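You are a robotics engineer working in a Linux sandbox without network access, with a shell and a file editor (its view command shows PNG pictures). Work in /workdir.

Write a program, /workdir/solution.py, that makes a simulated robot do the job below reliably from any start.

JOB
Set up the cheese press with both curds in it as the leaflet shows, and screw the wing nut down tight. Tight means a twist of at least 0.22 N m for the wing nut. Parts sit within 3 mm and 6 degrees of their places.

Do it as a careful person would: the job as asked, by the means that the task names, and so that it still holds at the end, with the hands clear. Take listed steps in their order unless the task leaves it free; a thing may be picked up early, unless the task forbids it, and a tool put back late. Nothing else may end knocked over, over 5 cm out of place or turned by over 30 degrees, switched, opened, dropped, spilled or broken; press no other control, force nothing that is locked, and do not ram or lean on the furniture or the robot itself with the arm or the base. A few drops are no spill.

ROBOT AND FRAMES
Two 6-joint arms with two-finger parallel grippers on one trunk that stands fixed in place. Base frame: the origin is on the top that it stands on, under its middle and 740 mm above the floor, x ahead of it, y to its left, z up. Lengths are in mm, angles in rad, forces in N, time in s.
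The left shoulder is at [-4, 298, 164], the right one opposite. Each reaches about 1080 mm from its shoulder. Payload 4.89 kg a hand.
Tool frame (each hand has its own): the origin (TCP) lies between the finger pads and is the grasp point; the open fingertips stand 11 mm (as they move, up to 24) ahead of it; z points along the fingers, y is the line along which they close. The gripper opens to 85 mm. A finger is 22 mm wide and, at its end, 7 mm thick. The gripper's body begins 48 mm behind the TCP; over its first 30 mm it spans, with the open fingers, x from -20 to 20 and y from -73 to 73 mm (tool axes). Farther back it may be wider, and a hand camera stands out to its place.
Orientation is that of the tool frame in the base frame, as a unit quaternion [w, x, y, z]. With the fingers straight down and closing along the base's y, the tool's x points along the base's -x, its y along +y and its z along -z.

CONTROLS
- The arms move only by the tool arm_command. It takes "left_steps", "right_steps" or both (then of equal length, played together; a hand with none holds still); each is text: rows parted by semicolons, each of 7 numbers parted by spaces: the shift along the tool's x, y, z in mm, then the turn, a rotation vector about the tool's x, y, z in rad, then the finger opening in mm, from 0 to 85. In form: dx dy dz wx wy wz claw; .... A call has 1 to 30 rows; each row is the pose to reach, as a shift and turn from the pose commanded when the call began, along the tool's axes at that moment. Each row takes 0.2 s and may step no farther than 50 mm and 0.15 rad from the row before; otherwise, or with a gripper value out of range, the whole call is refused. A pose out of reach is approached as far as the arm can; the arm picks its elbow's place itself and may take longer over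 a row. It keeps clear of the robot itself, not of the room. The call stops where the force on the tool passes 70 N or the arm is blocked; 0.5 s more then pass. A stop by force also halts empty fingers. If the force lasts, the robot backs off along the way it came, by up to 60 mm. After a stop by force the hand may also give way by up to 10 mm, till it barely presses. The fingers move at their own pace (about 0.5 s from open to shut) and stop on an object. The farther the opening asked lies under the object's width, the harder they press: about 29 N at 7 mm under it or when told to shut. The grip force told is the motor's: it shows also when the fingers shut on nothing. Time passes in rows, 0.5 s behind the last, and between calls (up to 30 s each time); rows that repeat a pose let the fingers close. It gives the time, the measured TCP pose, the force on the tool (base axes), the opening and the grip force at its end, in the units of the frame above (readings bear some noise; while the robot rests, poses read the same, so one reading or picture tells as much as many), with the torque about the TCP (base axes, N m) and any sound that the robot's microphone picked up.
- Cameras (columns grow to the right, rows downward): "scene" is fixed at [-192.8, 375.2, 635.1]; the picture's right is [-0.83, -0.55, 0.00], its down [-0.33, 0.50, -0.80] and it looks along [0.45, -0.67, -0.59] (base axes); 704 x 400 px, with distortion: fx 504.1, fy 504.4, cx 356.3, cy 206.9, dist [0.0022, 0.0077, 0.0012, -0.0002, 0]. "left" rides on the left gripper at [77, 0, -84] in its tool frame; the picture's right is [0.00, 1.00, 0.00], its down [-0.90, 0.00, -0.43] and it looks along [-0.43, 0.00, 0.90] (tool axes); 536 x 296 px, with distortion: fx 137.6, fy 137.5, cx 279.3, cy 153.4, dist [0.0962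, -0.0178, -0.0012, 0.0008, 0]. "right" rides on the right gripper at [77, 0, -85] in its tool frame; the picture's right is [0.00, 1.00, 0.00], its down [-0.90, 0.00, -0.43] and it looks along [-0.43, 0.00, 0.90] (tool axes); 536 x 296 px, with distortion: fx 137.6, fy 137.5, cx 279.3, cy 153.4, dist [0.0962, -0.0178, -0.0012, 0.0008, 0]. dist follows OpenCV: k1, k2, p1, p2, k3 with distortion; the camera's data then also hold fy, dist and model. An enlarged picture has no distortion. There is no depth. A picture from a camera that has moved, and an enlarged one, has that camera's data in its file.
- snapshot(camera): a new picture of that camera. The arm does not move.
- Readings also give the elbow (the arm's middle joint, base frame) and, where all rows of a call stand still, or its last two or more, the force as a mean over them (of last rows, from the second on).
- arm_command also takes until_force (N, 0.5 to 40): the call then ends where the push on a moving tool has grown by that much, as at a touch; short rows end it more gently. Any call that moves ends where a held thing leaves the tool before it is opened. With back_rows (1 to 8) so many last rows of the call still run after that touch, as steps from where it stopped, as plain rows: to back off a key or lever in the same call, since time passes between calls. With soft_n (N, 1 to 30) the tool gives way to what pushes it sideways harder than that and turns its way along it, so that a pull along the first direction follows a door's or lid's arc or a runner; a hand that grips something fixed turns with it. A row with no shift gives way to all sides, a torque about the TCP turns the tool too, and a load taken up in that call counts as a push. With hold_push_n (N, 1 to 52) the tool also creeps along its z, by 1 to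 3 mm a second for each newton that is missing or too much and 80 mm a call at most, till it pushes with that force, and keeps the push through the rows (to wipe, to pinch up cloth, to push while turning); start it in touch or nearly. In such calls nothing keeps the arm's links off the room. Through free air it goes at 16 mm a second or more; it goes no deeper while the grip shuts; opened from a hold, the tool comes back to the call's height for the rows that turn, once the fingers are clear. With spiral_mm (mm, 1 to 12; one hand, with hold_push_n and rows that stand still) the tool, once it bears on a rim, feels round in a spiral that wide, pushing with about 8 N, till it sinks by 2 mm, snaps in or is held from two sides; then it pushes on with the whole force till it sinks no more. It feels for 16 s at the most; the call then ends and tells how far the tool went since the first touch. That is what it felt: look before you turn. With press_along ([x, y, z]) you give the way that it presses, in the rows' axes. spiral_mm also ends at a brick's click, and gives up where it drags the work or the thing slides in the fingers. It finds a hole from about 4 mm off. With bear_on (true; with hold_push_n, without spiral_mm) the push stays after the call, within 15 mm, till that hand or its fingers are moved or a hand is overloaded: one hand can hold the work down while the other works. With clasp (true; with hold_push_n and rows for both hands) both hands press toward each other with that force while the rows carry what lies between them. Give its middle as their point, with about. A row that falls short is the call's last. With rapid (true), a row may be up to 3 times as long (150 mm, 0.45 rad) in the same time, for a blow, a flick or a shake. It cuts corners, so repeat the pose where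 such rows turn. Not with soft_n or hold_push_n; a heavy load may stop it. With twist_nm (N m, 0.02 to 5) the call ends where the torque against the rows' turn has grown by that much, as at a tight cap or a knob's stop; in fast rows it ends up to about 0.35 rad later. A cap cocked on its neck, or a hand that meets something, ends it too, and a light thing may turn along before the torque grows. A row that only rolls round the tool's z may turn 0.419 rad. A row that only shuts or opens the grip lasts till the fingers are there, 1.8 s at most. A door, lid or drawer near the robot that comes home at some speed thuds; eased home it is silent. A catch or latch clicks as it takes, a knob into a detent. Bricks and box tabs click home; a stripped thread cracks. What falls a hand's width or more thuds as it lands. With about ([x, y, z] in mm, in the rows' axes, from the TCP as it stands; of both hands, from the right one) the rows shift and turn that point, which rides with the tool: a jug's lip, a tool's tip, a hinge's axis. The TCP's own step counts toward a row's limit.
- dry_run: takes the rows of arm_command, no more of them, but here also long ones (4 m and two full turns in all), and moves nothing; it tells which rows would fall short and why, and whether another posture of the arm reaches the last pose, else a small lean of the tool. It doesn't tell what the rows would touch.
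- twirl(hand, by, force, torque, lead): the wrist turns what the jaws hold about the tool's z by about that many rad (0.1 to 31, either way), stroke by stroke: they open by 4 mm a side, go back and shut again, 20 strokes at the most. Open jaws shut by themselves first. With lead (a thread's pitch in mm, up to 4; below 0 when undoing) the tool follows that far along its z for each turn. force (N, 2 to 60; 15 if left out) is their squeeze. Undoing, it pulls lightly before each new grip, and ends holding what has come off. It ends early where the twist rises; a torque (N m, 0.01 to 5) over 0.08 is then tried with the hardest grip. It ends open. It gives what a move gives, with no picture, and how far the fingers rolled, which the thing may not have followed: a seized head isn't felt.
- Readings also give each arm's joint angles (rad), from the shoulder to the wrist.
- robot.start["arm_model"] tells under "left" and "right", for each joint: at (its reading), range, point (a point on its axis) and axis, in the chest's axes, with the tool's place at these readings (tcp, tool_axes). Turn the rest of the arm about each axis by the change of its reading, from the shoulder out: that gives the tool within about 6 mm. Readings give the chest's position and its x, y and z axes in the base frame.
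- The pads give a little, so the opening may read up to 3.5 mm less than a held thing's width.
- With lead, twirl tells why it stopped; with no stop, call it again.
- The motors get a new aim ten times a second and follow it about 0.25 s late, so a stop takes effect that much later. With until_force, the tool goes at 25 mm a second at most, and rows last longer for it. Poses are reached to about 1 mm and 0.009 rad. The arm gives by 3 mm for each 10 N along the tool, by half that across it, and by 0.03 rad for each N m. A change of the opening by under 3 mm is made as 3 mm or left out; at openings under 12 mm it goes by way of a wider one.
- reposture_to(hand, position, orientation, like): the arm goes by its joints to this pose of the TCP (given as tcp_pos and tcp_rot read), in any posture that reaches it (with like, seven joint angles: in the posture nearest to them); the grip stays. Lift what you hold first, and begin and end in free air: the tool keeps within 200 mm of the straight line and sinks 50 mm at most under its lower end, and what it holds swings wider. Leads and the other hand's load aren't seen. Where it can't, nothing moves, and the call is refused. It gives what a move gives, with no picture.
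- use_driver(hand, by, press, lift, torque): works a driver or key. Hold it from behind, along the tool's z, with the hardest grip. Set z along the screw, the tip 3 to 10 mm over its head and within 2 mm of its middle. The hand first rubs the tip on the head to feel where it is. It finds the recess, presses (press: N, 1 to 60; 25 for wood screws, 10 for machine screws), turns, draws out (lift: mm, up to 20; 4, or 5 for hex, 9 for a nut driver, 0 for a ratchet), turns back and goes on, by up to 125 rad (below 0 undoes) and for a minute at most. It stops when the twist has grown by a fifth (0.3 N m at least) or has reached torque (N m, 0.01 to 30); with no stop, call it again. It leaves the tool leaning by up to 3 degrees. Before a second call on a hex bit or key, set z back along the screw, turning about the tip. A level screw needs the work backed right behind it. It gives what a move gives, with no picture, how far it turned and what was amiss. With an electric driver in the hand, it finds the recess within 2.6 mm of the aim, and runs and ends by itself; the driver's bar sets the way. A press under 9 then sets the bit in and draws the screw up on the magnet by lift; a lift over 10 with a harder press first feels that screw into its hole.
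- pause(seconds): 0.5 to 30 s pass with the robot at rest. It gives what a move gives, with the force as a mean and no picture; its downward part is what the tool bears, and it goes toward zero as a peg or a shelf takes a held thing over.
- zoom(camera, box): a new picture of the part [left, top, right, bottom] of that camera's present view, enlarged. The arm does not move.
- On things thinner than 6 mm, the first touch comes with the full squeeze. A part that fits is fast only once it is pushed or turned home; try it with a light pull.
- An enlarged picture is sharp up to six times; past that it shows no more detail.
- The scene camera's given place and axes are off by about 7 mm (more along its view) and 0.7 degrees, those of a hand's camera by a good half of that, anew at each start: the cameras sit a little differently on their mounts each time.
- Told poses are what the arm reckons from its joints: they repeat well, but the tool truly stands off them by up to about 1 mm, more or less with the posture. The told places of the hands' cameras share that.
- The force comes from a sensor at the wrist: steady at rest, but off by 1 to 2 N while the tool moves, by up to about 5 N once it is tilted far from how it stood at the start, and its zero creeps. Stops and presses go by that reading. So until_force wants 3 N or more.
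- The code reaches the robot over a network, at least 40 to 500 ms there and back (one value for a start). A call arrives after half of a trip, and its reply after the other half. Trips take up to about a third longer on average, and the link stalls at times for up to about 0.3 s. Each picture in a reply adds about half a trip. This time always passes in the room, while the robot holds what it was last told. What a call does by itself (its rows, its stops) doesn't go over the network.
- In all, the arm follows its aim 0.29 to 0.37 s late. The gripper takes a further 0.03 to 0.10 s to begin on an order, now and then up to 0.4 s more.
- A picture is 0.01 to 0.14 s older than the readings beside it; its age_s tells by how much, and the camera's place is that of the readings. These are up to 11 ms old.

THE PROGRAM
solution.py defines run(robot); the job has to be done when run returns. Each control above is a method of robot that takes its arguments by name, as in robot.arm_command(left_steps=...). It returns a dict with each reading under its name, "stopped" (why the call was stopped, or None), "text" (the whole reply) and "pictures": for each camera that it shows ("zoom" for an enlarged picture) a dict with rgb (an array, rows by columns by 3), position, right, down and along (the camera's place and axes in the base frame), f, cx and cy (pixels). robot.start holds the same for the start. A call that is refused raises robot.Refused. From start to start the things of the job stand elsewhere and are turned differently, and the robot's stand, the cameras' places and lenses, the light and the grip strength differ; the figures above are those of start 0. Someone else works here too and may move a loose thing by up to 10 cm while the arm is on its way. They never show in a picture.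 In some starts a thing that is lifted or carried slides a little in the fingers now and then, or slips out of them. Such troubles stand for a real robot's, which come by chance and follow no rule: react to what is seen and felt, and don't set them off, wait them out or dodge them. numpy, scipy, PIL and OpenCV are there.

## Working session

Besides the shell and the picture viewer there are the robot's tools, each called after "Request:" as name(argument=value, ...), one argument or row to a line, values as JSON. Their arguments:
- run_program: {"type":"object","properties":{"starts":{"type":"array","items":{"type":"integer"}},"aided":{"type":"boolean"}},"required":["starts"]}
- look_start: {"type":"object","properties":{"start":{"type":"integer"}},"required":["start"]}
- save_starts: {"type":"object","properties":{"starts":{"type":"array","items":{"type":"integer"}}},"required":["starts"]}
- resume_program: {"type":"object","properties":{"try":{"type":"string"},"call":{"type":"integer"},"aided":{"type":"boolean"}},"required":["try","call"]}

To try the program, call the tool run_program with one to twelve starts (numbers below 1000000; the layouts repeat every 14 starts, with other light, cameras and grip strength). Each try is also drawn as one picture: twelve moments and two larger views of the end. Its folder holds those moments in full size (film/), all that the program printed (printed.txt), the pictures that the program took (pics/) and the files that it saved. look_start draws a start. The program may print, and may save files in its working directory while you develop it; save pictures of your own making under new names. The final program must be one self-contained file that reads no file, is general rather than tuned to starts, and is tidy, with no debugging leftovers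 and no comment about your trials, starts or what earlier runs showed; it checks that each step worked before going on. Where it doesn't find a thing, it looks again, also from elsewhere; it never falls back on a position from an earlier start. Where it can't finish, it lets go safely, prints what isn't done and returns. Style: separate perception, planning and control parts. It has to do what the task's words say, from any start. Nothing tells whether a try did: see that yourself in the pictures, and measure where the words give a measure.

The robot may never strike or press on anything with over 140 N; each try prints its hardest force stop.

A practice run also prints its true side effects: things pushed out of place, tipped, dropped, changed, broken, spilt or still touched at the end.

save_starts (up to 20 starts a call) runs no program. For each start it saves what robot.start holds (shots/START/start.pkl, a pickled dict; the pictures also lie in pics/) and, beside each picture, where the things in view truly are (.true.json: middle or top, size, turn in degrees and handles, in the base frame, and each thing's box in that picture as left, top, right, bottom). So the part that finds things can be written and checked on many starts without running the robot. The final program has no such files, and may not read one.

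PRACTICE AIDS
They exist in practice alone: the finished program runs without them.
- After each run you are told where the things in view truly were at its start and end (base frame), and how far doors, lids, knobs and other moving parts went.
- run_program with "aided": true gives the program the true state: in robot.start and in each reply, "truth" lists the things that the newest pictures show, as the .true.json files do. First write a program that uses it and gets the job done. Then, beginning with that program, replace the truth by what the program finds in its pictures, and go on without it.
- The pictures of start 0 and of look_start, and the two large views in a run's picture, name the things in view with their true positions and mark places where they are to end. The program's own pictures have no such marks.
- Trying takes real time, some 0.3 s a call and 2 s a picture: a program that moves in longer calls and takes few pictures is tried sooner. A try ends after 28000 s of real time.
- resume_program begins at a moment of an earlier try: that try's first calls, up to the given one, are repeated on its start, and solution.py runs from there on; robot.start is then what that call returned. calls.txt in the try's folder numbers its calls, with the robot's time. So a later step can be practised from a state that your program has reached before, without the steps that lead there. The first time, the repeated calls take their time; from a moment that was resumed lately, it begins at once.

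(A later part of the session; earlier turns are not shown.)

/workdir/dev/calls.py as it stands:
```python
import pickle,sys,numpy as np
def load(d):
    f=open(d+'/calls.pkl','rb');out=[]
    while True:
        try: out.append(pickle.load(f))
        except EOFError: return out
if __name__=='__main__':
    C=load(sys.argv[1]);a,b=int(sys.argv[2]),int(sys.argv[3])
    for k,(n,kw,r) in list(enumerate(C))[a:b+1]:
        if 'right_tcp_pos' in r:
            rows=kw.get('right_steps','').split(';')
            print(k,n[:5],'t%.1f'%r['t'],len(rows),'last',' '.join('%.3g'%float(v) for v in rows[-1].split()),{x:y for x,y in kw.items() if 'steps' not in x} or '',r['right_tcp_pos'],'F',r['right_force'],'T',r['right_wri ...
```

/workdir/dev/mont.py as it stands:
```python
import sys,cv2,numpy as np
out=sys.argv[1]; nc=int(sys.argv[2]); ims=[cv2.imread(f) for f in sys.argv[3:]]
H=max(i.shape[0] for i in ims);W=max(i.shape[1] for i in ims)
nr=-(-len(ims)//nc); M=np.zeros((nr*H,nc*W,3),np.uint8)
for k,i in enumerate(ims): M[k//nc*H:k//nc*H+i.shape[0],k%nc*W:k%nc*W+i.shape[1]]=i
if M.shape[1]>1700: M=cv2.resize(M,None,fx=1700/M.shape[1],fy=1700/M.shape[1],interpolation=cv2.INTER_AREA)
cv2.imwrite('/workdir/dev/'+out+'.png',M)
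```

```bash
cd /workdir/runs && grep -v "find \|stock" 022_start2/log.txt | sed -n '28,400p' | cut -c1-170
```

```text
[#92] confirm [-0.64  0.67 -0.11] True
[#92] built cheese mould
   t=229 real=202
[#92] grasp cheese mould Hold(width=65, opening=85.0, point=(0, 0, 52), bite=10, cost=0.0) 0.00 0.39 True
[#96] refit cheese mould 2 [-0.14 -0.3   0.84] 0.00 0.00 0.75
[#101] load cheese mould [1.2  0.   0.01] [ 0.02 -0.11  0.  ] 0.77 0.77
[#106] refit whey pan 2 [-0.13  0.19  0.11] -0.01 0.00 0.69
[#108] load cheese mould [ 0.01 -0.08 -0.15] [ 0.06 -0.26  0.  ] 0.71 0.71
[#110] lowered True [-0.12  0.3   0.31] [ 0.2 -0.5  0.2]
[#116] refit cheese mould 2 [-0.32  0.06  0.31] 0.00 0.25 0.67
[#116] confirm [-0.35  0.19  0.31] True
[#116] built cheese mould
   t=283 real=253
[#116] grasp curd Hold(width=55, opening=76, point=(0, 0, 35), bite=5, cost=0.0) 0.00 0.26 True
[#120] refit curd 2 [-0.4  -0.35 -0.4 ] 0.00 0.00 0.78
[#125] load curd [ 1.11 -0.18 -0.65] [ 0.03 -0.04  0.01] 0.81 0.81
[#129] refit cheese mould 2 [ 0.33 -0.22 -0.04] 0.00 0.00 0.71
[#131] load curd [-0.04  0.04  0.09] [ 0.06 -0.   -0.  ] 0.72 0.72
[#135] lowered False [-0.12 -0.38  0.11] [-0.2 -0.1 -0.5]
[#141] refit curd 2 [ 0.24  0.17 -0.29] -0.00 0.19 0.82
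[#141] confirm [ 0.26  0.24 -0.29] True
[#141] built curd
   t=335 real=299
[#141] grasp curd Hold(width=55, opening=76, point=(0, 0, 35), bite=5, cost=0.0) 0.00 0.47 True
[#145] refit curd 2 [-0.55 -0.42 -0.38] 0.00 0.00 0.80
[#150] load curd [ 1.47 -0.09 -1.33] [0.02 0.26 0.02] 0.78 0.78
[#154] refit cheese mould 2 [0.29 0.17 0.2 ] 0.00 0.00 0.71
[#156] load curd [ 0.19 -0.03 -0.19] [-0.04  0.07  0.01] 0.71 0.71
[#160] lowered False [-0.3   0.27  0.14] [ 0.2  0.  -1.5]
[#166] refit curd 2 [-0.52 -0.66 -0.12] 0.00 0.26 0.83
[#166] confirm [-0.44 -0.72 -0.12] True
[#166] built curd
   t=391 real=355
[#166] grasp follower Hold(width=22, opening=44, point=(0, 0, 34), bite=10, cost=0.0) 0.00 0.59 True
[#170] refit follower 2 [-0.2  -0.15 -1.01] 0.00 0.00 0.64
[#175] load follower [-1.1  -0.09  0.07] [ 0.04 -0.91 -0.  ] 0.54 0.55
[#179] refit cheese mould 2 [ 0.11 -0.23 -0.09] 0.00 0.00 0.74
[#181] load follower [ 0.27 -0.07  0.23] [-0.03  0.37 -0.  ] 0.73 0.72
[#184] lowered False [0.79 0.08 0.24] [-0.2  0.  -0.3]
[#190] refit follower 2 [ 0.71  0.65 -0.66] 0.00 0.26 0.63
[#190] confirm [ 0.62  0.56 -0.66] True
[#190] built follower
   t=446 real=407
[#190] grasp follower Hold(width=22, opening=44, point=(0, 0, 34), bite=10, cost=0.0) 37.24 2.35 True
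[#195] refit follower 2 [-0.24  0.48 -1.91] 0.00 0.00 0.69
[#200] load follower [-1.76 -0.19  0.53] [-0.18  0.72  0.01] 0.48 0.59
[#200] slid [-3.46  0.12  3.94] [-0.06 -0.72  0.  ]
[#205] refit cheese mould 2 [-0.19 -0.98 -0.81] 0.00 0.00 0.69
[#207] load follower [ 1.35 -0.33 -2.07] [0.14 0.62 0.  ] 0.56 0.58
[#210] lowered False [ 0.51  0.43 -0.12] [1.4 0.8 0.7]
[#216] refit follower 2 [-0.22 -1.74 -0.66] 0.00 0.09 0.66
[#216] confirm [-0.24 -1.77 -0.66] True
[#216] built follower
   t=518 real=472
[#216] grasp crossbar Hold(width=30, opening=52, point=(0, 0, 9), bite=6, cost=0) 0.00 0.83 True
[#220] refit crossbar 2 [-0.21 -0.25 -0.99] 0.04 0.00 0.88
[#225] load crossbar [ 0.38 -0.12  0.09] [ 0.02  0.05 -0.1 ] 0.88 0.88
[#229] refit rod 2 [ 0.09  0.1  -0.43] 0.00 0.00 0.74
[#230] refit press base 1 [-0.24  0.35 -0.9 ] 0.06 0.00 0.66
[#232] load crossbar [-0.11 -0.02  0.18] [ 0.01 -0.05 -0.04] 0.79 0.79
[#236] lowered True [ 0.35 -0.11 -0.6 ] [-0.2 -0.3 -0.2]
[#242] refit crossbar 2 [ 0.48  0.95 -0.25] -0.44 0.12 0.78
[#242] confirm [ 0.46  0.94 -0.25] True
[#242] built crossbar
   t=576 real=538
[#242] grasp spring Hold(width=19, opening=40, point=(0, 0, 18), bite=8, cost=0.0) 0.00 1.09 True
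[#246] refit spring 2 [-0.23 -0.44 -1.32] 0.00 0.00 0.76
[#251] load spring [-0.29  0.33  0.22] [0.08 0.35 0.  ] 0.65 0.64
[#255] refit rod 2 [-0.13  0.26 -0.34] 0.00 0.00 0.71
[#257] load spring [-0.07  0.07  0.1 ] [ 0.05 -0.05  0.  ] 0.65 0.65
[#261] lowered True [ 0.34 -0.22 -0.94] [ 0.3  0.1 -0.1]
[#267] refit spring 2 [ 0.13  0.49 -0.59] -0.01 1.16 0.66
[#267] confirm [ 0.06  0.19 -0.59] True
[#267] built spring
   t=633 real=600
[#267] grasp washer Hold(width=28, opening=46, point=(0, 0, 2), bite=3.5, cost=0.0) 0.00 0.62 True
[#271] refit washer 2 [-0.07 -0.28 -1.54] 0.00 0.00 0.79
[#276] load washer [-0.26 -0.22 -0.43] [-0.01 -0.28 -0.  ] 0.79 0.79
[#280] refit rod 2 [ 0.05 -0.1  -0.72] 0.00 0.00 0.69
[#282] load washer [-0.01 -0.03  0.08] [-0.01  0.24  0.  ] 0.83 0.83
[#284] lowered True [ 1.03  0.44 16.18] [ 0.1 -0.5 -0.2]
[#286] load washer [-0.   -0.03 -0.  ] [-0.02  0.2   0.  ] 0.83 0.84
[#290] refit rod 2 [-0.19  0.01 -0.5 ] 0.00 0.00 0.70
[#292] load washer [-0.01 -0.    0.01] [-0.02  0.06  0.  ] 0.82 0.82
[#295] lowered True [ 0.53  0.15 -0.53] [ 0.2 -0.5  0.7]
[#301] refit washer 2 [ 0.43  0.67 -0.42] -0.00 0.36 0.81
[#301] confirm [ 0.42  0.66 -0.42] True
[#301] built washer
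   t=700 real=691
[#301] grasp wing nut Hold(width=18, opening=36, point=(0, 0, 6), bite=3.3, cost=0.0) 14.32 1.71 False
[#305] refit wing nut 2 [-0.37 -0.16 -0.97] -0.13 0.00 0.74
[#310] load wing nut [0.86 1.05 0.49] [ 0.05 -0.55 -0.02] 0.73 0.72
[#310] aside [ 240. -200.    0.]
[#312] load wing nut [ 0.02  0.07 -0.14] [ 0.01 -0.14  0.03] 0.65 0.65
[#316] grasp wing nut Hold(width=18, opening=36, point=(0, 0, 6), bite=3.3, cost=0.0) 0.00 0.98 True
[#320] refit wing nut 2 [-0.18  0.21 -0.49] -0.58 0.00 0.71
[#325] load wing nut [0.1  0.31 0.02] [-0.04 -0.26  0.  ] 0.67 0.67
[#329] refit rod 2 [ 0.3  -0.16 -0.59] 0.00 0.00 0.57
[#331] load wing nut [-0.16  0.12  0.36] [-0.03  0.14 -0.33] 0.72 0.72
[#333] lowered True [ 0.05 -0.65 -0.59] [-0.4 -0.5  0. ]
[#339] refit wing nut 2 [-0.33 -0.02 -0.27] 0.00 0.60 0.70
[#339] confirm [-0.25 -0.1  -0.27] True
[#339] built wing nut
   t=775 real=758
[#343] refit wing nut 2 [ 0.15  0.18 -0.32] -0.57 0.00 0.70
[#346] stroke 180.00 180.00 0.04 200.70 [ 0.8 -5.7  0.7] 18.00 (90.0, -106.0) (184.0, -83.0)
[#348] refit wing nut 1 [-0.18  0.05 -0.04] 0.78 0.00 0.70
[#352] stroke 180.00 180.00 0.00 199.60 [ 1.1 -5.4 -0.1] 18.00 (90.0, -106.0) (184.0, 98.0)
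[#354] refit wing nut 1 [-0.57  0.08 -0.07] 1.19 0.00 0.66
[#358] stroke 180.00 180.00 0.02 199.00 [ 2.9 -3.1 -0.4] 18.00 (90.0, -106.0) (183.0, -81.0)
[#360] refit wing nut 1 [-0.32  0.04 -0.06] 1.01 0.00 0.68
[#364] stroke 180.00 180.00 0.04 199.00 [ 3.3 -3.1 -0.5] 18.00 (90.0, -106.0) (182.0, 100.0)
[#366] refit wing nut 1 [-0.13  0.14 -0.08] 0.54 0.00 0.67
[#370] stroke 180.00 180.00 0.02 197.90 [ 1.5 -5.1 -0.7] 18.00 (90.0, -106.0) (182.0, -79.0)
[#372] refit wing nut 1 [-0.12 -0.14  0.09] 0.69 0.00 0.67
[#376] stroke 180.00 180.00 0.05 197.80 [ 3.  -2.7  0. ] 18.00 (90.0, -106.0) (181.0, 102.0)
[#378] refit wing nut 1 [ 0.23  0.14 -0.03] 0.74 0.00 0.66
[#382] stroke 180.00 180.00 0.05 196.80 [ 3.1 -3.  -0.1] 18.00 (90.0, -106.0) (181.0, -78.0)
[#384] refit wing nut 1 [-0.38  0.13 -0.15] 0.87 0.00 0.65
[#388] stroke 180.00 180.00 0.03 196.20 [ 0.6 -5.6  0. ] 18.00 (90.0, -106.0) (180.0, 103.0)
[#390] refit wing nut 1 [ 0.01  0.04 -0.07] 0.78 0.00 0.67
[#394] stroke 180.00 180.00 0.04 195.20 [ 0.6 -5.   0.3] 18.00 (90.0, -106.0) (179.0, -76.0)
[#396] refit wing nut 1 [-0.04 -0.   -0.01] 1.15 0.00 0.66
[#400] stroke 180.00 180.00 0.03 194.20 [ 0.8 -5.5  0.4] 18.00 (90.0, -107.0) (179.0, 105.0)
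[#402] refit wing nut 1 [-0.81 -0.03 -0.07] 0.72 0.00 0.63
[#406] stroke 180.00 180.00 0.05 193.50 [ 3.  -3.  -0.5] 18.00 (90.0, -107.0) (178.0, -74.0)
[#408] refit wing nut 1 [-0.2  -0.09 -0.04] 0.49 0.00 0.65
[#412] stroke 180.00 175.19 -0.03 192.90 [ 1.3 -0.5 -0.4] 18.00 (90.0, -107.0) (177.0, 110.0)
[#413] step 180.00 0.08 [-0.1 -0.7  0.5] 18.00 (90.0, -107.0) (177.0, 106.0)
[#415] refit wing nut 1 [-0.1  -0.03 -0.02] 0.05 0.00 0.70
[#418] stroke 180.00 15.64 -0.05 192.80 [ 0.4 -0.3 -0.4] 18.00 (90.0, -107.0) (177.0, 92.0)
[#419] step 23.66 0.02 [ 1.2 -0.5 -0.4] 18.00 (90.0, -107.0) (177.0, 88.0)
[#420] step 31.68 -0.01 [ 0.9 -0.4 -0.4] 17.60 (90.0, -107.0) (177.0, 88.0)
[#421] step 39.70 -0.02 [ 0.4 -0.2 -0.5] 16.90 (90.0, -107.0) (177.0, 88.0)
[#422] step 47.72 0.12 [ 0.1 -0.3 -1. ] 16.90 (90.0, -107.0) (177.0, 80.0)
[#423] step 54.83 0.11 [ 0.4 -0.1 -0.4] 16.60 (90.0, -107.0) (177.0, 73.0)
[#424] step 62.39 0.13 [ 0.4 -0.8 -0.4] 16.60 (90.0, -107.0) (177.0, 66.0)
[#425] step 69.04 0.13 [ 1.3 -0.7 -0.4] 16.90 (90.0, -107.0) (177.0, 60.0)
[#426] step 75.68 0.14 [ 1.9 -1.3 -0.6] 16.90 (90.0, -107.0) (177.0, 53.0)
[#427] step 81.87 0.12 [ 1.8 -1.2 -0.7] 16.90 (90.0, -107.0) (177.0, 48.0)
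[#428] step 88.98 0.15 [ 1.4 -1.3 -0.4] 16.90 (90.0, -107.0) (177.0, 40.0)
[#429] step 94.71 0.15 [ 2.2 -2.9  0. ] 16.90 (90.0, -107.0) (177.0, 35.0)
[#430] step 100.43 0.16 [ 2.3 -1.6 -0.8] 16.90 (90.0, -107.0) (177.0, 29.0)
[#431] step 105.71 0.15 [ 2.5 -3.  -0.1] 16.90 (90.0, -107.0) (177.0, 24.0)
[#432] step 111.44 0.16 [ 2.5 -3.4 -0.2] 16.90 (90.0, -107.0) (177.0, 19.0)
[#433] step 116.71 0.20 [ 2.8 -3.2 -0.7] 16.90 (90.0, -107.0) (177.0, 14.0)
[#434] step 120.14 0.17 [ 1.5 -1.1 -0.2] 16.90 (90.0, -107.0) (177.0, 10.0)
[#435] step 124.96 0.18 [ 1.8 -0.6 -0.2] 16.90 (90.0, -107.0) (177.0, 6.0)
[#436] step 129.31 0.22 [ 1.7 -0.9 -0.1] 16.90 (90.0, -107.0) (177.0, 1.0)
[#437] step 132.75 0.20 [ 2.2 -3.2 -0.8] 16.90 (90.0, -107.0) (177.0, -2.0)
[#438] step 136.19 0.22 [ 2.2 -0.9 -0.4] 16.90 (90.0, -107.0) (177.0, -5.0)
[#439] step 139.62 0.20 [ 2.  -3.2 -0.7] 16.90 (90.0, -107.0) (177.0, -8.0)
[#440] step 143.06 0.19 [ 1.9 -0.9 -0.6] 16.90 (90.0, -107.0) (177.0, -12.0)
[#441] step 146.96 0.22 [ 1.8 -1.5 -0.9] 16.90 (90.0, -107.0) (177.0, -15.0)
[#442] step 150.40 0.23 [ 1.9 -1.  -0.4] 16.90 (90.0, -107.0) (177.0, -19.0)
[#443] step 153.83 0.17 [ 0.4 -0.6 -0.3] 16.90 (90.0, -107.0) (177.0, -22.0)
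[#444] step 158.65 0.16 [-1.5  1.3 -0.3] 16.90 (90.0, -108.0) (177.0, -27.0)
[#445] step 163.92 0.13 [ 0.   0.9 -0.6] 16.90 (90.0, -109.0) (177.0, -32.0)
[#446] step 170.56 0.03 [ 0.4 -0.4 -4.7] 16.90 (90.0, -110.0) (177.0, -39.0)
[#447] step 178.59 0.06 [ 0.6 -0.5 -3.9] 16.90 (90.0, -118.0) (177.0, -47.0)
[#448] step 180.00 0.23 [ 0.  -0.7 -0.9] 16.90 (90.0, -119.0) (177.0, -48.0)
[#450] refit wing nut 1 [-0.34  0.24 -0.14] 25.65 0.00 0.63
[#453] stroke 180.00 0.00 0.00 192.60 [ 0.9 -0.5 -0.5] 18.00 (90.0, -119.0) (177.0, -48.0)
[#454] step 8.02 0.01 [ 0.8  0.  -0.3] 17.60 (90.0, -119.0) (177.0, -48.0)
[#455] step 16.04 -0.02 [ 0.4 -1.  -0.1] 17.30 (90.0, -119.0) (177.0, -48.0)
[#456] step 24.06 -0.05 [ 0.5 -0.4  0.2] 16.90 (90.0, -119.0) (177.0, -48.0)
[#457] step 32.09 0.26 [ 0.4 -0.8 -0.7] 16.90 (90.0, -119.0) (177.0, -55.0)
[#458] step 35.52 0.67 [ 1.  -1.5  0. ] 17.30 (90.0, -119.0) (177.0, -55.0)
[#460] refit wing nut 1 [0.01 0.48 0.46] 17.19 0.00 0.43
[#465] refit wing nut 2 [-0.15 -0.14  0.53] 13.29 0.00 0.67
[#465] tight 0.67 [ 383.45 -187.39  165.75]
```

```bash
cd /workdir/runs && grep "stroke\|step\|real=" 022_start9/log.txt | tail -42 | cut -c1-150
```

```text
[#319] stroke 180.00 180.00 0.03 199.60 [ 0.2  0.1 -0.3] 18.10 (90.0, -95.0) (184.0, -72.0)
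[#324] stroke 180.00 180.00 0.03 198.60 [ 2.  -2.9 -0.3] 18.10 (90.0, -95.0) (184.0, 109.0)
[#329] stroke 180.00 180.00 0.01 198.50 [ 1.2 -0.2 -0.4] 18.10 (90.0, -95.0) (183.0, -70.0)
[#335] stroke 180.00 180.00 0.01 197.60 [ 2.1 -0.1  0.1] 18.10 (90.0, -95.0) (182.0, 110.0)
[#340] stroke 180.00 180.00 0.01 197.20 [ 3.2 -0.5 -0.4] 18.10 (90.0, -95.0) (182.0, -69.0)
[#346] stroke 180.00 180.00 0.04 196.30 [ 3.5 -0.6  0.2] 18.10 (90.0, -95.0) (181.0, 111.0)
[#352] stroke 180.00 180.00 0.04 195.60 [ 3.6 -0.8  0.3] 18.10 (90.0, -95.0) (181.0, -69.0)
[#358] stroke 180.00 180.00 0.04 195.80 [ 2.7 -0.7  0.3] 18.10 (90.0, -95.0) (180.0, 112.0)
[#363] stroke 180.00 180.00 0.03 194.60 [2.7 0.1 0. ] 18.10 (90.0, -95.0) (179.0, -68.0)
[#369] stroke 180.00 180.00 0.04 193.80 [ 0.5  0.  -0.4] 18.10 (90.0, -95.0) (179.0, 112.0)
[#375] stroke 180.00 180.00 0.03 193.40 [ 3.1 -0.4  1. ] 18.10 (90.0, -95.0) (178.0, -67.0)
[#381] stroke 180.00 179.42 -0.06 192.50 [ 2.7 -0.2 -0.2] 18.10 (90.0, -95.0) (177.0, 114.0)
[#387] stroke 180.00 28.93 -0.09 192.50 [2.2 0.3 0.1] 16.70 (90.0, -95.0) (177.0, 107.0)
[#388] step 36.95 0.12 [ 3.4  2.9 -0.1] 16.70 (90.0, -95.0) (177.0, 100.0)
[#389] step 44.06 0.13 [ 2.7  3.5 -0.2] 16.30 (90.0, -95.0) (177.0, 94.0)
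[#390] step 50.70 0.13 [ 1.7 -0.3 -0.3] 16.30 (90.0, -95.0) (177.0, 87.0)
[#391] step 57.35 0.12 [ 3.4  2.5 -0.2] 16.30 (90.0, -95.0) (177.0, 81.0)
[#392] step 64.46 0.13 [ 2.7  3.5 -0.4] 16.70 (90.0, -95.0) (177.0, 74.0)
[#393] step 71.10 0.13 [ 1.9 -0.5 -0.2] 16.70 (90.0, -95.0) (177.0, 67.0)
[#394] step 77.75 0.14 [ 2.4  0.  -0.6] 16.70 (90.0, -95.0) (177.0, 60.0)
[#395] step 83.94 0.18 [ 3.2  2.6 -0.2] 16.70 (90.0, -95.0) (177.0, 55.0)
[#396] step 88.29 0.17 [2.7 0.2 0. ] 16.70 (90.0, -95.0) (177.0, 50.0)
[#397] step 93.10 0.19 [ 2.5 -0.3  0.1] 16.70 (90.0, -95.0) (177.0, 46.0)
[#398] step 97.00 0.17 [ 0.5 -0.5  0.5] 16.70 (90.0, -95.0) (177.0, 42.0)
[#399] step 101.81 0.18 [ 0.9 -0.1  0.1] 16.70 (90.0, -95.0) (177.0, 37.0)
[#400] step 106.17 0.19 [ 0.3 -0.1  0.2] 16.70 (90.0, -95.0) (177.0, 33.0)
[#401] step 110.06 0.18 [ 1.2 -0.5 -0.1] 16.70 (90.0, -95.0) (177.0, 29.0)
[#402] step 114.42 0.18 [ 0.2 -0.1 -0.2] 16.70 (90.0, -95.0) (177.0, 25.0)
[#403] step 118.77 0.20 [ 0.3  0.  -0.4] 16.70 (90.0, -95.0) (177.0, 21.0)
[#404] step 122.21 0.22 [ 0.5 -0.2 -0.3] 16.70 (90.0, -95.0) (177.0, 17.0)
[#405] step 125.65 0.20 [ 0.4 -0.3 -0.4] 16.70 (90.0, -95.0) (177.0, 14.0)
[#406] step 129.08 0.22 [ 0.4 -0.1  0. ] 16.70 (90.0, -95.0) (177.0, 11.0)
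[#407] step 132.52 0.21 [0.  0.  0.1] 16.70 (90.0, -95.0) (177.0, 7.0)
[#408] step 135.96 0.23 [ 0.4 -0.2  0.1] 16.70 (90.0, -95.0) (177.0, 4.0)
[#409] step 139.40 0.25 [ 0.2 -0.5  0. ] 16.70 (90.0, -95.0) (177.0, 0.0)
[#410] step 142.84 0.22 [ 0.3  0.2 -0.1] 16.70 (90.0, -95.0) (177.0, -3.0)
[#411] step 146.27 0.25 [ 0.1 -0.1 -0.1] 16.70 (90.0, -95.0) (177.0, -6.0)
[#412] step 149.71 0.24 [ 0.4 -0.5 -0.2] 16.70 (90.0, -95.0) (177.0, -9.0)
[#413] step 153.15 0.28 [0.2 0.1 0. ] 16.70 (90.0, -95.0) (177.0, -13.0)
[#414] step 156.59 0.26 [ 0.6  0.1 -0.1] 16.70 (90.0, -95.0) (177.0, -16.0)
[#415] step 160.02 0.28 [-0.1 -0.5  0.4] 16.70 (90.0, -95.0) (177.0, -19.0)
[#416] step 163.46 0.39 [0.3 0.1 0.1] 16.70 (90.0, -95.0) (177.0, -22.0)
```

```bash
cd /workdir/dev && python3 - <<'EOF'
import calls,numpy as np
from viz import *
C=calls.load('../runs/022_start2')
for k in list(range(409,424))+list(range(438,460)):
    n,kw,r=C[k]
    if 'right_tcp_pos' not in r: continue
    w,x,y,z=r['right_tcp_rot'];R=Rotation.from_quat([x,y,z,w]).as_matrix()
    T={t['name']:t for t in r.get('truth') or []}
    print(k,r['t'],r['right_tcp_pos'],(R[:2,2]*1000).round(),'F',r['right_force'],'T',r['right_wrist_torque'],r['right_grip_width'],r['right_grip_force'],[(T[n]['centre'],T[n]['yaw']) for n in('press base','wing nut') if n in T])
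print(C[446][2]['text'])
EOF
```

```text
409 1001.8 [383.9, -188.5, 193.7] [-4.  1.] F [0.2, -0.2, -0.6] T [0.0, -0.02, 0.01] 60.5 0.1 [([384.0, -189.0, 90.0], -107.0), ([384.0, -189.0, 178.0], -74.0)]
410 1003.4 [383.9, -188.5, 193.6] [-6.  2.] F [-0.1, -0.3, -0.9] T [0.01, -0.03, 0.01] 60.5 0.1 [([384.0, -189.0, 90.0], -107.0), ([384.0, -189.0, 178.0], -74.0)]
411 1005.4 [384.1, -188.5, 193.7] [-4.  1.] F [2.3, -2.4, -0.9] T [-0.01, -0.08, 0.02] 18.0 24.0 [([384.0, -189.0, 90.0], -107.0), ([384.0, -189.0, 178.0], -74.0)]
412 1014.6 [384.1, -188.3, 192.9] [-3. -0.] F [1.3, -0.5, -0.4] T [0.04, 0.08, -0.02] 18.0 23.8 [([384.0, -189.0, 90.0], -107.0), ([384.0, -189.0, 177.0], 110.0)]
413 1016.0 [384.1, -188.3, 192.9] [-1. -2.] F [-0.1, -0.7, 0.5] T [0.04, -0.03, 0.09] 18.0 24.0 [([384.0, -189.0, 90.0], -107.0), ([384.0, -189.0, 177.0], 106.0)]
414 1017.6 [384.1, -188.3, 192.8] [-3. -0.] F [0.5, -0.4, -0.1] T [0.02, 0.04, 0.01] 60.1 0.1 [([384.0, -189.0, 90.0], -107.0), ([384.0, -189.0, 177.0], 106.0)]
416 1024.9 [383.8, -188.2, 192.8] [-1. -2.] F [0.5, -0.5, -0.7] T [0.04, 0.05, 0.02] 60.1 0.1 [([384.0, -189.0, 90.0], -107.0), ([384.0, -189.0, 177.0], 106.0)]
417 1026.6 [384.0, -188.2, 192.9] [ 0. -0.] F [1.6, 0.0, 0.0] T [-0.01, -0.03, 0.02] 18.0 25.7 [([384.0, -189.0, 90.0], -107.0), ([384.0, -189.0, 177.0], 106.0)]
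418 1028.3 [384.1, -188.2, 192.8] [0. 0.] F [0.4, -0.3, -0.4] T [0.03, 0.01, -0.03] 18.0 25.2 [([384.0, -189.0, 90.0], -107.0), ([384.0, -189.0, 177.0], 92.0)]
419 1029.7 [384.1, -188.1, 192.8] [0. 0.] F [1.2, -0.5, -0.4] T [0.07, 0.04, 0.04] 18.0 25.4 [([384.0, -189.0, 90.0], -107.0), ([384.0, -189.0, 177.0], 88.0)]
420 1031.1 [384.2, -188.2, 192.8] [0. 0.] F [0.9, -0.4, -0.4] T [0.04, 0.09, 0.01] 17.6 23.7 [([384.0, -189.0, 90.0], -107.0), ([384.0, -189.0, 177.0], 88.0)]
421 1033.1 [384.2, -188.1, 192.8] [0. 0.] F [0.4, -0.2, -0.5] T [0.04, 0.03, 0.0] 16.9 31.3 [([384.0, -189.0, 90.0], -107.0), ([384.0, -189.0, 177.0], 88.0)]
422 1034.5 [384.3, -188.2, 192.8] [0. 0.] F [0.1, -0.3, -1.0] T [-0.01, -0.07, 0.14] 16.9 31.3 [([384.0, -189.0, 90.0], -107.0), ([384.0, -189.0, 177.0], 80.0)]
423 1035.9 [384.3, -188.2, 192.7] [0. 0.] F [0.4, -0.1, -0.4] T [-0.04, 0.0, 0.13] 16.6 32.4 [([384.0, -189.0, 90.0], -107.0), ([384.0, -189.0, 177.0], 73.0)]
438 1056.5 [384.2, -188.4, 192.4] [-1. -4.] F [2.2, -0.9, -0.4] T [0.01, 0.05, 0.24] 16.9 31.5 [([384.0, -189.0, 90.0], -107.0), ([384.0, -189.0, 177.0], -5.0)]
439 1057.9 [383.9, -188.3, 192.5] [ 1. -4.] F [2.0, -3.2, -0.7] T [0.03, -0.08, 0.22] 16.9 32.1 [([384.0, -189.0, 90.0], -107.0), ([384.0, -189.0, 177.0], -8.0)]
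440 1059.3 [384.1, -188.3, 192.4] [ 0. -6.] F [1.9, -0.9, -0.6] T [-0.03, 0.06, 0.21] 16.9 32.2 [([384.0, -189.0, 90.0], -107.0), ([384.0, -189.0, 177.0], -12.0)]
441 1060.7 [384.1, -188.5, 192.4] [-3.  3.] F [1.8, -1.5, -0.9] T [0.01, -0.03, 0.24] 16.9 31.4 [([384.0, -189.0, 90.0], -107.0), ([384.0, -189.0, 177.0], -15.0)]
442 1062.1 [384.1, -188.4, 192.4] [-2.  1.] F [1.9, -1.0, -0.4] T [-0.01, 0.04, 0.25] 16.9 31.7 [([384.0, -189.0, 90.0], -107.0), ([384.0, -189.0, 177.0], -19.0)]
443 1064.3 [384.1, -188.4, 192.4] [-3. -1.] F [0.4, -0.6, -0.3] T [0.05, -0.01, 0.19] 16.9 31.8 [([384.0, -189.0, 90.0], -107.0), ([384.0, -189.0, 177.0], -22.0)]
444 1065.8 [383.4, -187.8, 192.6] [-4. -0.] F [-1.5, 1.3, -0.3] T [0.02, 0.17, 0.18] 16.9 31.4 [([383.0, -188.0, 90.0], -108.0), ([383.0, -188.0, 177.0], -27.0)]
445 1067.1 [384.0, -187.7, 192.5] [-3. -1.] F [0.0, 0.9, -0.6] T [0.08, -0.09, 0.15] 16.9 31.8 [([384.0, -188.0, 90.0], -109.0), ([384.0, -188.0, 177.0], -32.0)]
446 1069.3 [383.9, -187.8, 192.5] [-1. -2.] F [0.4, -0.4, -4.7] T [0.05, -0.06, 0.05] 16.9 31.6 [([384.0, -188.0, 90.0], -110.0), ([384.0, -188.0, 177.0], -39.0)]
447 1070.7 [383.7, -187.9, 192.5] [-3. -0.] F [0.6, -0.5, -3.9] T [0.05, 0.09, 0.08] 16.9 31.9 [([384.0, -188.0, 90.0], -118.0), ([384.0, -188.0, 177.0], -47.0)]
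448 1072.2 [383.7, -187.9, 192.5] [-4.  1.] F [0.0, -0.7, -0.9] T [0.07, 0.01, 0.25] 16.9 32.0 [([384.0, -188.0, 90.0], -119.0), ([384.0, -188.0, 177.0], -48.0)]
449 1074.6 [383.8, -187.8, 192.8] [-2.  1.] F [0.6, -0.7, -1.2] T [0.08, 0.05, 0.03] 60.1 0.0 [([384.0, -188.0, 90.0], -119.0), ([384.0, -188.0, 177.0], -48.0)]
451 1081.3 [383.6, -187.7, 192.7] [-3. -0.] F [0.3, -0.8, -1.0] T [0.09, 0.02, 0.03] 60.1 0.1 [([384.0, -188.0, 90.0], -119.0), ([384.0, -188.0, 177.0], -48.0)]
452 1083.5 [383.6, -187.7, 192.6] [-1. -2.] F [0.6, -1.1, -0.3] T [0.14, 0.05, 0.03] 60.1 0.1 [([384.0, -188.0, 90.0], -119.0), ([384.0, -188.0, 177.0], -48.0)]
453 1085.5 [383.6, -187.7, 192.6] [-1. -2.] F [0.9, -0.5, -0.5] T [0.09, 0.05, 0.03] 18.0 22.9 [([384.0, -188.0, 90.0], -119.0), ([384.0, -188.0, 177.0], -48.0)]
454 1087.0 [383.6, -187.7, 192.6] [-1. -2.] F [0.8, 0.0, -0.3] T [-0.08, 0.06, 0.04] 17.6 22.2 [([384.0, -188.0, 90.0], -119.0), ([384.0, -188.0, 177.0], -48.0)]
455 1088.3 [383.6, -187.7, 192.6] [-1. -2.] F [0.4, -1.0, -0.1] T [0.12, 0.03, 0.01] 17.3 21.3 [([384.0, -188.0, 90.0], -119.0), ([384.0, -188.0, 177.0], -48.0)]
456 1090.3 [383.5, -187.6, 192.6] [-3. -0.] F [0.5, -0.4, 0.2] T [0.02, 0.06, -0.02] 16.9 32.8 [([384.0, -188.0, 90.0], -119.0), ([384.0, -188.0, 177.0], -48.0)]
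457 1091.7 [383.5, -187.6, 192.5] [ 0. -0.] F [0.4, -0.8, -0.7] T [0.04, 0.02, 0.29] 16.9 33.2 [([384.0, -188.0, 90.0], -119.0), ([384.0, -188.0, 177.0], -55.0)]
458 1093.0 [383.5, -187.6, 192.5] [ 0. -0.] F [1.0, -1.5, 0.0] T [0.05, 0.1, 0.7] 17.3 33.2 [([384.0, -188.0, 90.0], -119.0), ([384.0, -188.0, 177.0], -55.0)]
459 1094.8 [383.6, -187.6, 193.5] [ 0. -0.] F [0.3, -0.3, -0.3] T [0.03, 0.01, 0.03] 60.5 0.0 [([384.0, -188.0, 90.0], -119.0), ([384.0, -188.0, 177.0], -55.0)]
t: 1069.3
left_tcp_pos: [499.8, 819.8, 499.5]
left_tcp_rot: [-0.002, -0.245, 0.969, 0.0]
left_force: [1.5, -0.3, 0.1]
left_wrist_torque: [0.04, 0.22, -0.02]
left_grip_width: 85.3
left_grip_force: 0.0
left_joint angles: [-0.963, 0.305, 0.0, 0.81, 1.114, 1.574, -0.468]
left_elbow: [138.7, 521.0, 568.9]
right_tcp_pos: [383.9, -187.8, 192.5]
right_tcp_rot: [0.0, 0.533, 0.846, -0.001]
right_force: [0.4, -0.4, -4.7]
right_wrist_torque: [0.05, -0.06, 0.05]
right_grip_width: 16.9
right_grip_force: 31.6
right_joint angles: [0.279, -0.209, 0.0, 2.159, 1.948, 1.571, 1.403]
right_elbow: [-27.0, -437.9, 580.0]
right joints allow a turn about the tool's z of: [1.571, -4.363]
chest position: [-0.2, 0.1, 164.1]
chest axes: [[1.0, 0.0, -0.0001], [0.0, 1.0, 0.0001], [0.0001, -0.0001, 1.0]]
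```

View /workdir/runs/022_start2/film.png

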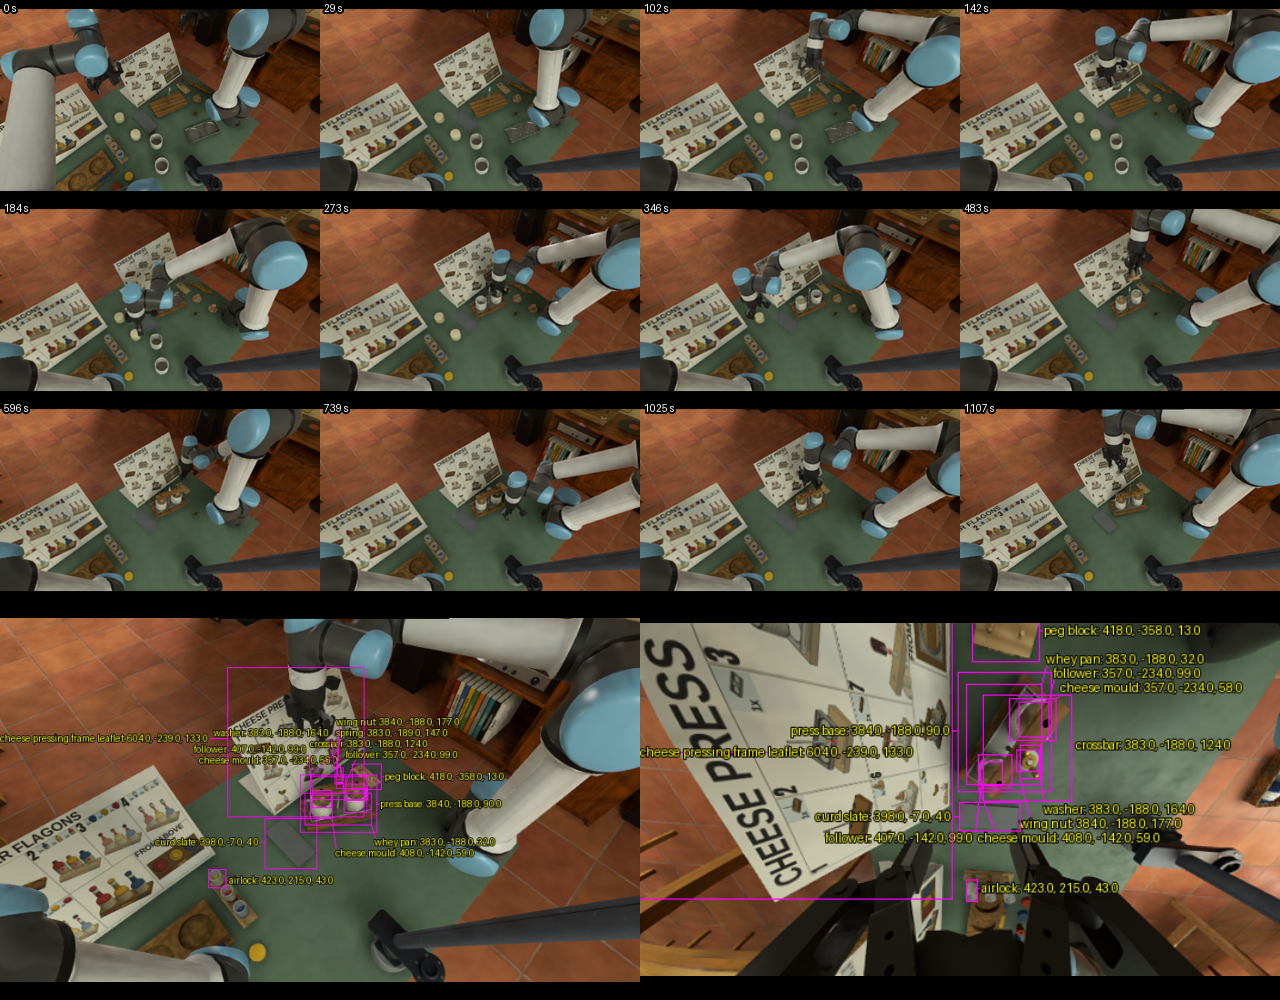

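```bash
cd /workdir/runs/022_start2 && python3 ../../dev/mont.py a 2 v175_load* v181_load* v200_load* v200_slid* v207_load* v282_load*
```

```text
Traceback (most recent call last):
  File "/workdir/runs/022_start2/../../dev/mont.py", line 3, in <module>
    H=max(i.shape[0] for i in ims);W=max(i.shape[1] for i in ims)
  File "/workdir/runs/022_start2/../../dev/mont.py", line 3, in <genexpr>
    H=max(i.shape[0] for i in ims);W=max(i.shape[1] for i in ims)
          ^^^^^^^
AttributeError: 'NoneType' object has no attribute 'shape'
```

View /workdir/dev/a.png

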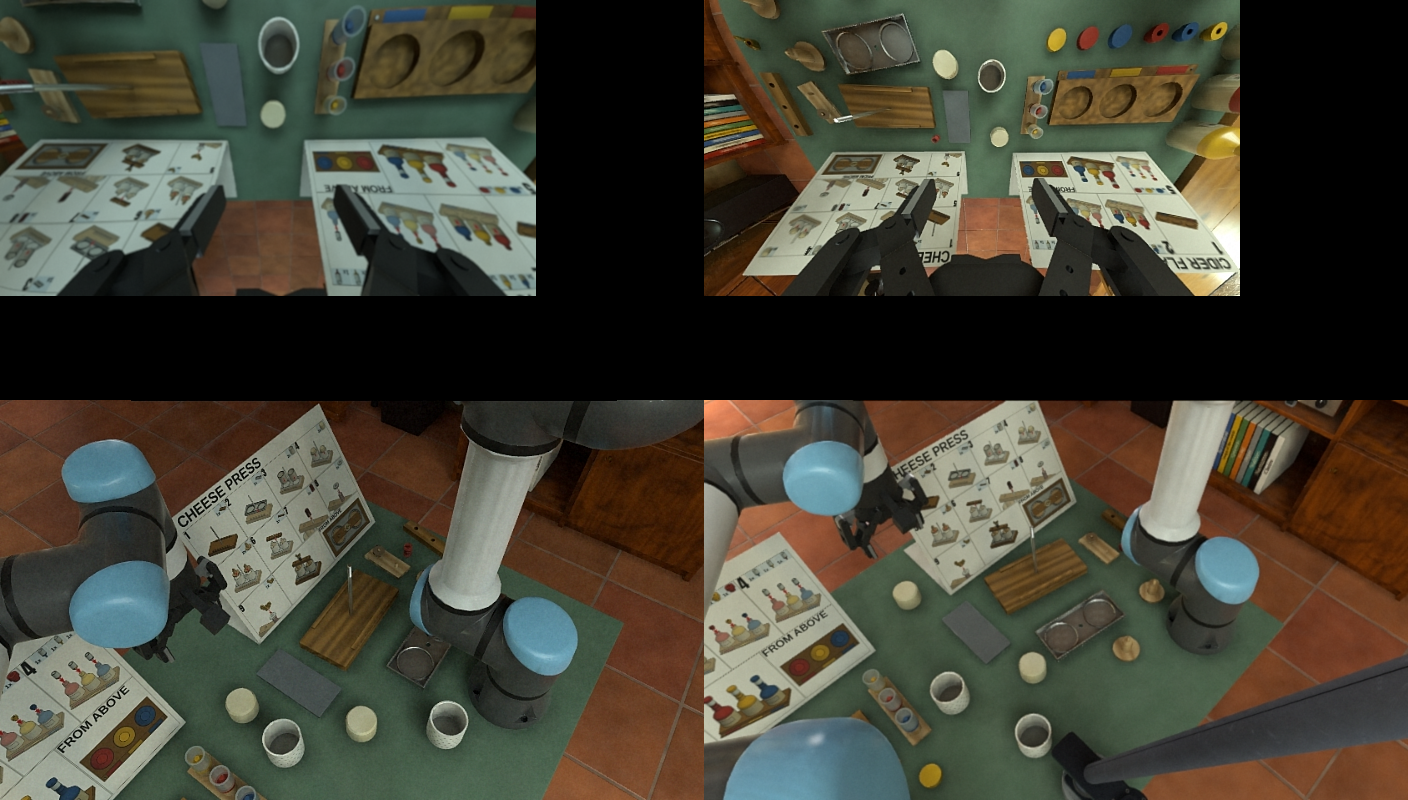

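```bash
cd /workdir/runs/022_start2 && python3 ../../dev/mont.py a 2 v175_load*jpg v181_load*jpg v200_load*jpg v200_slid*jpg v207_load*jpg v282_load*jpg
```

```text
(no output)
```

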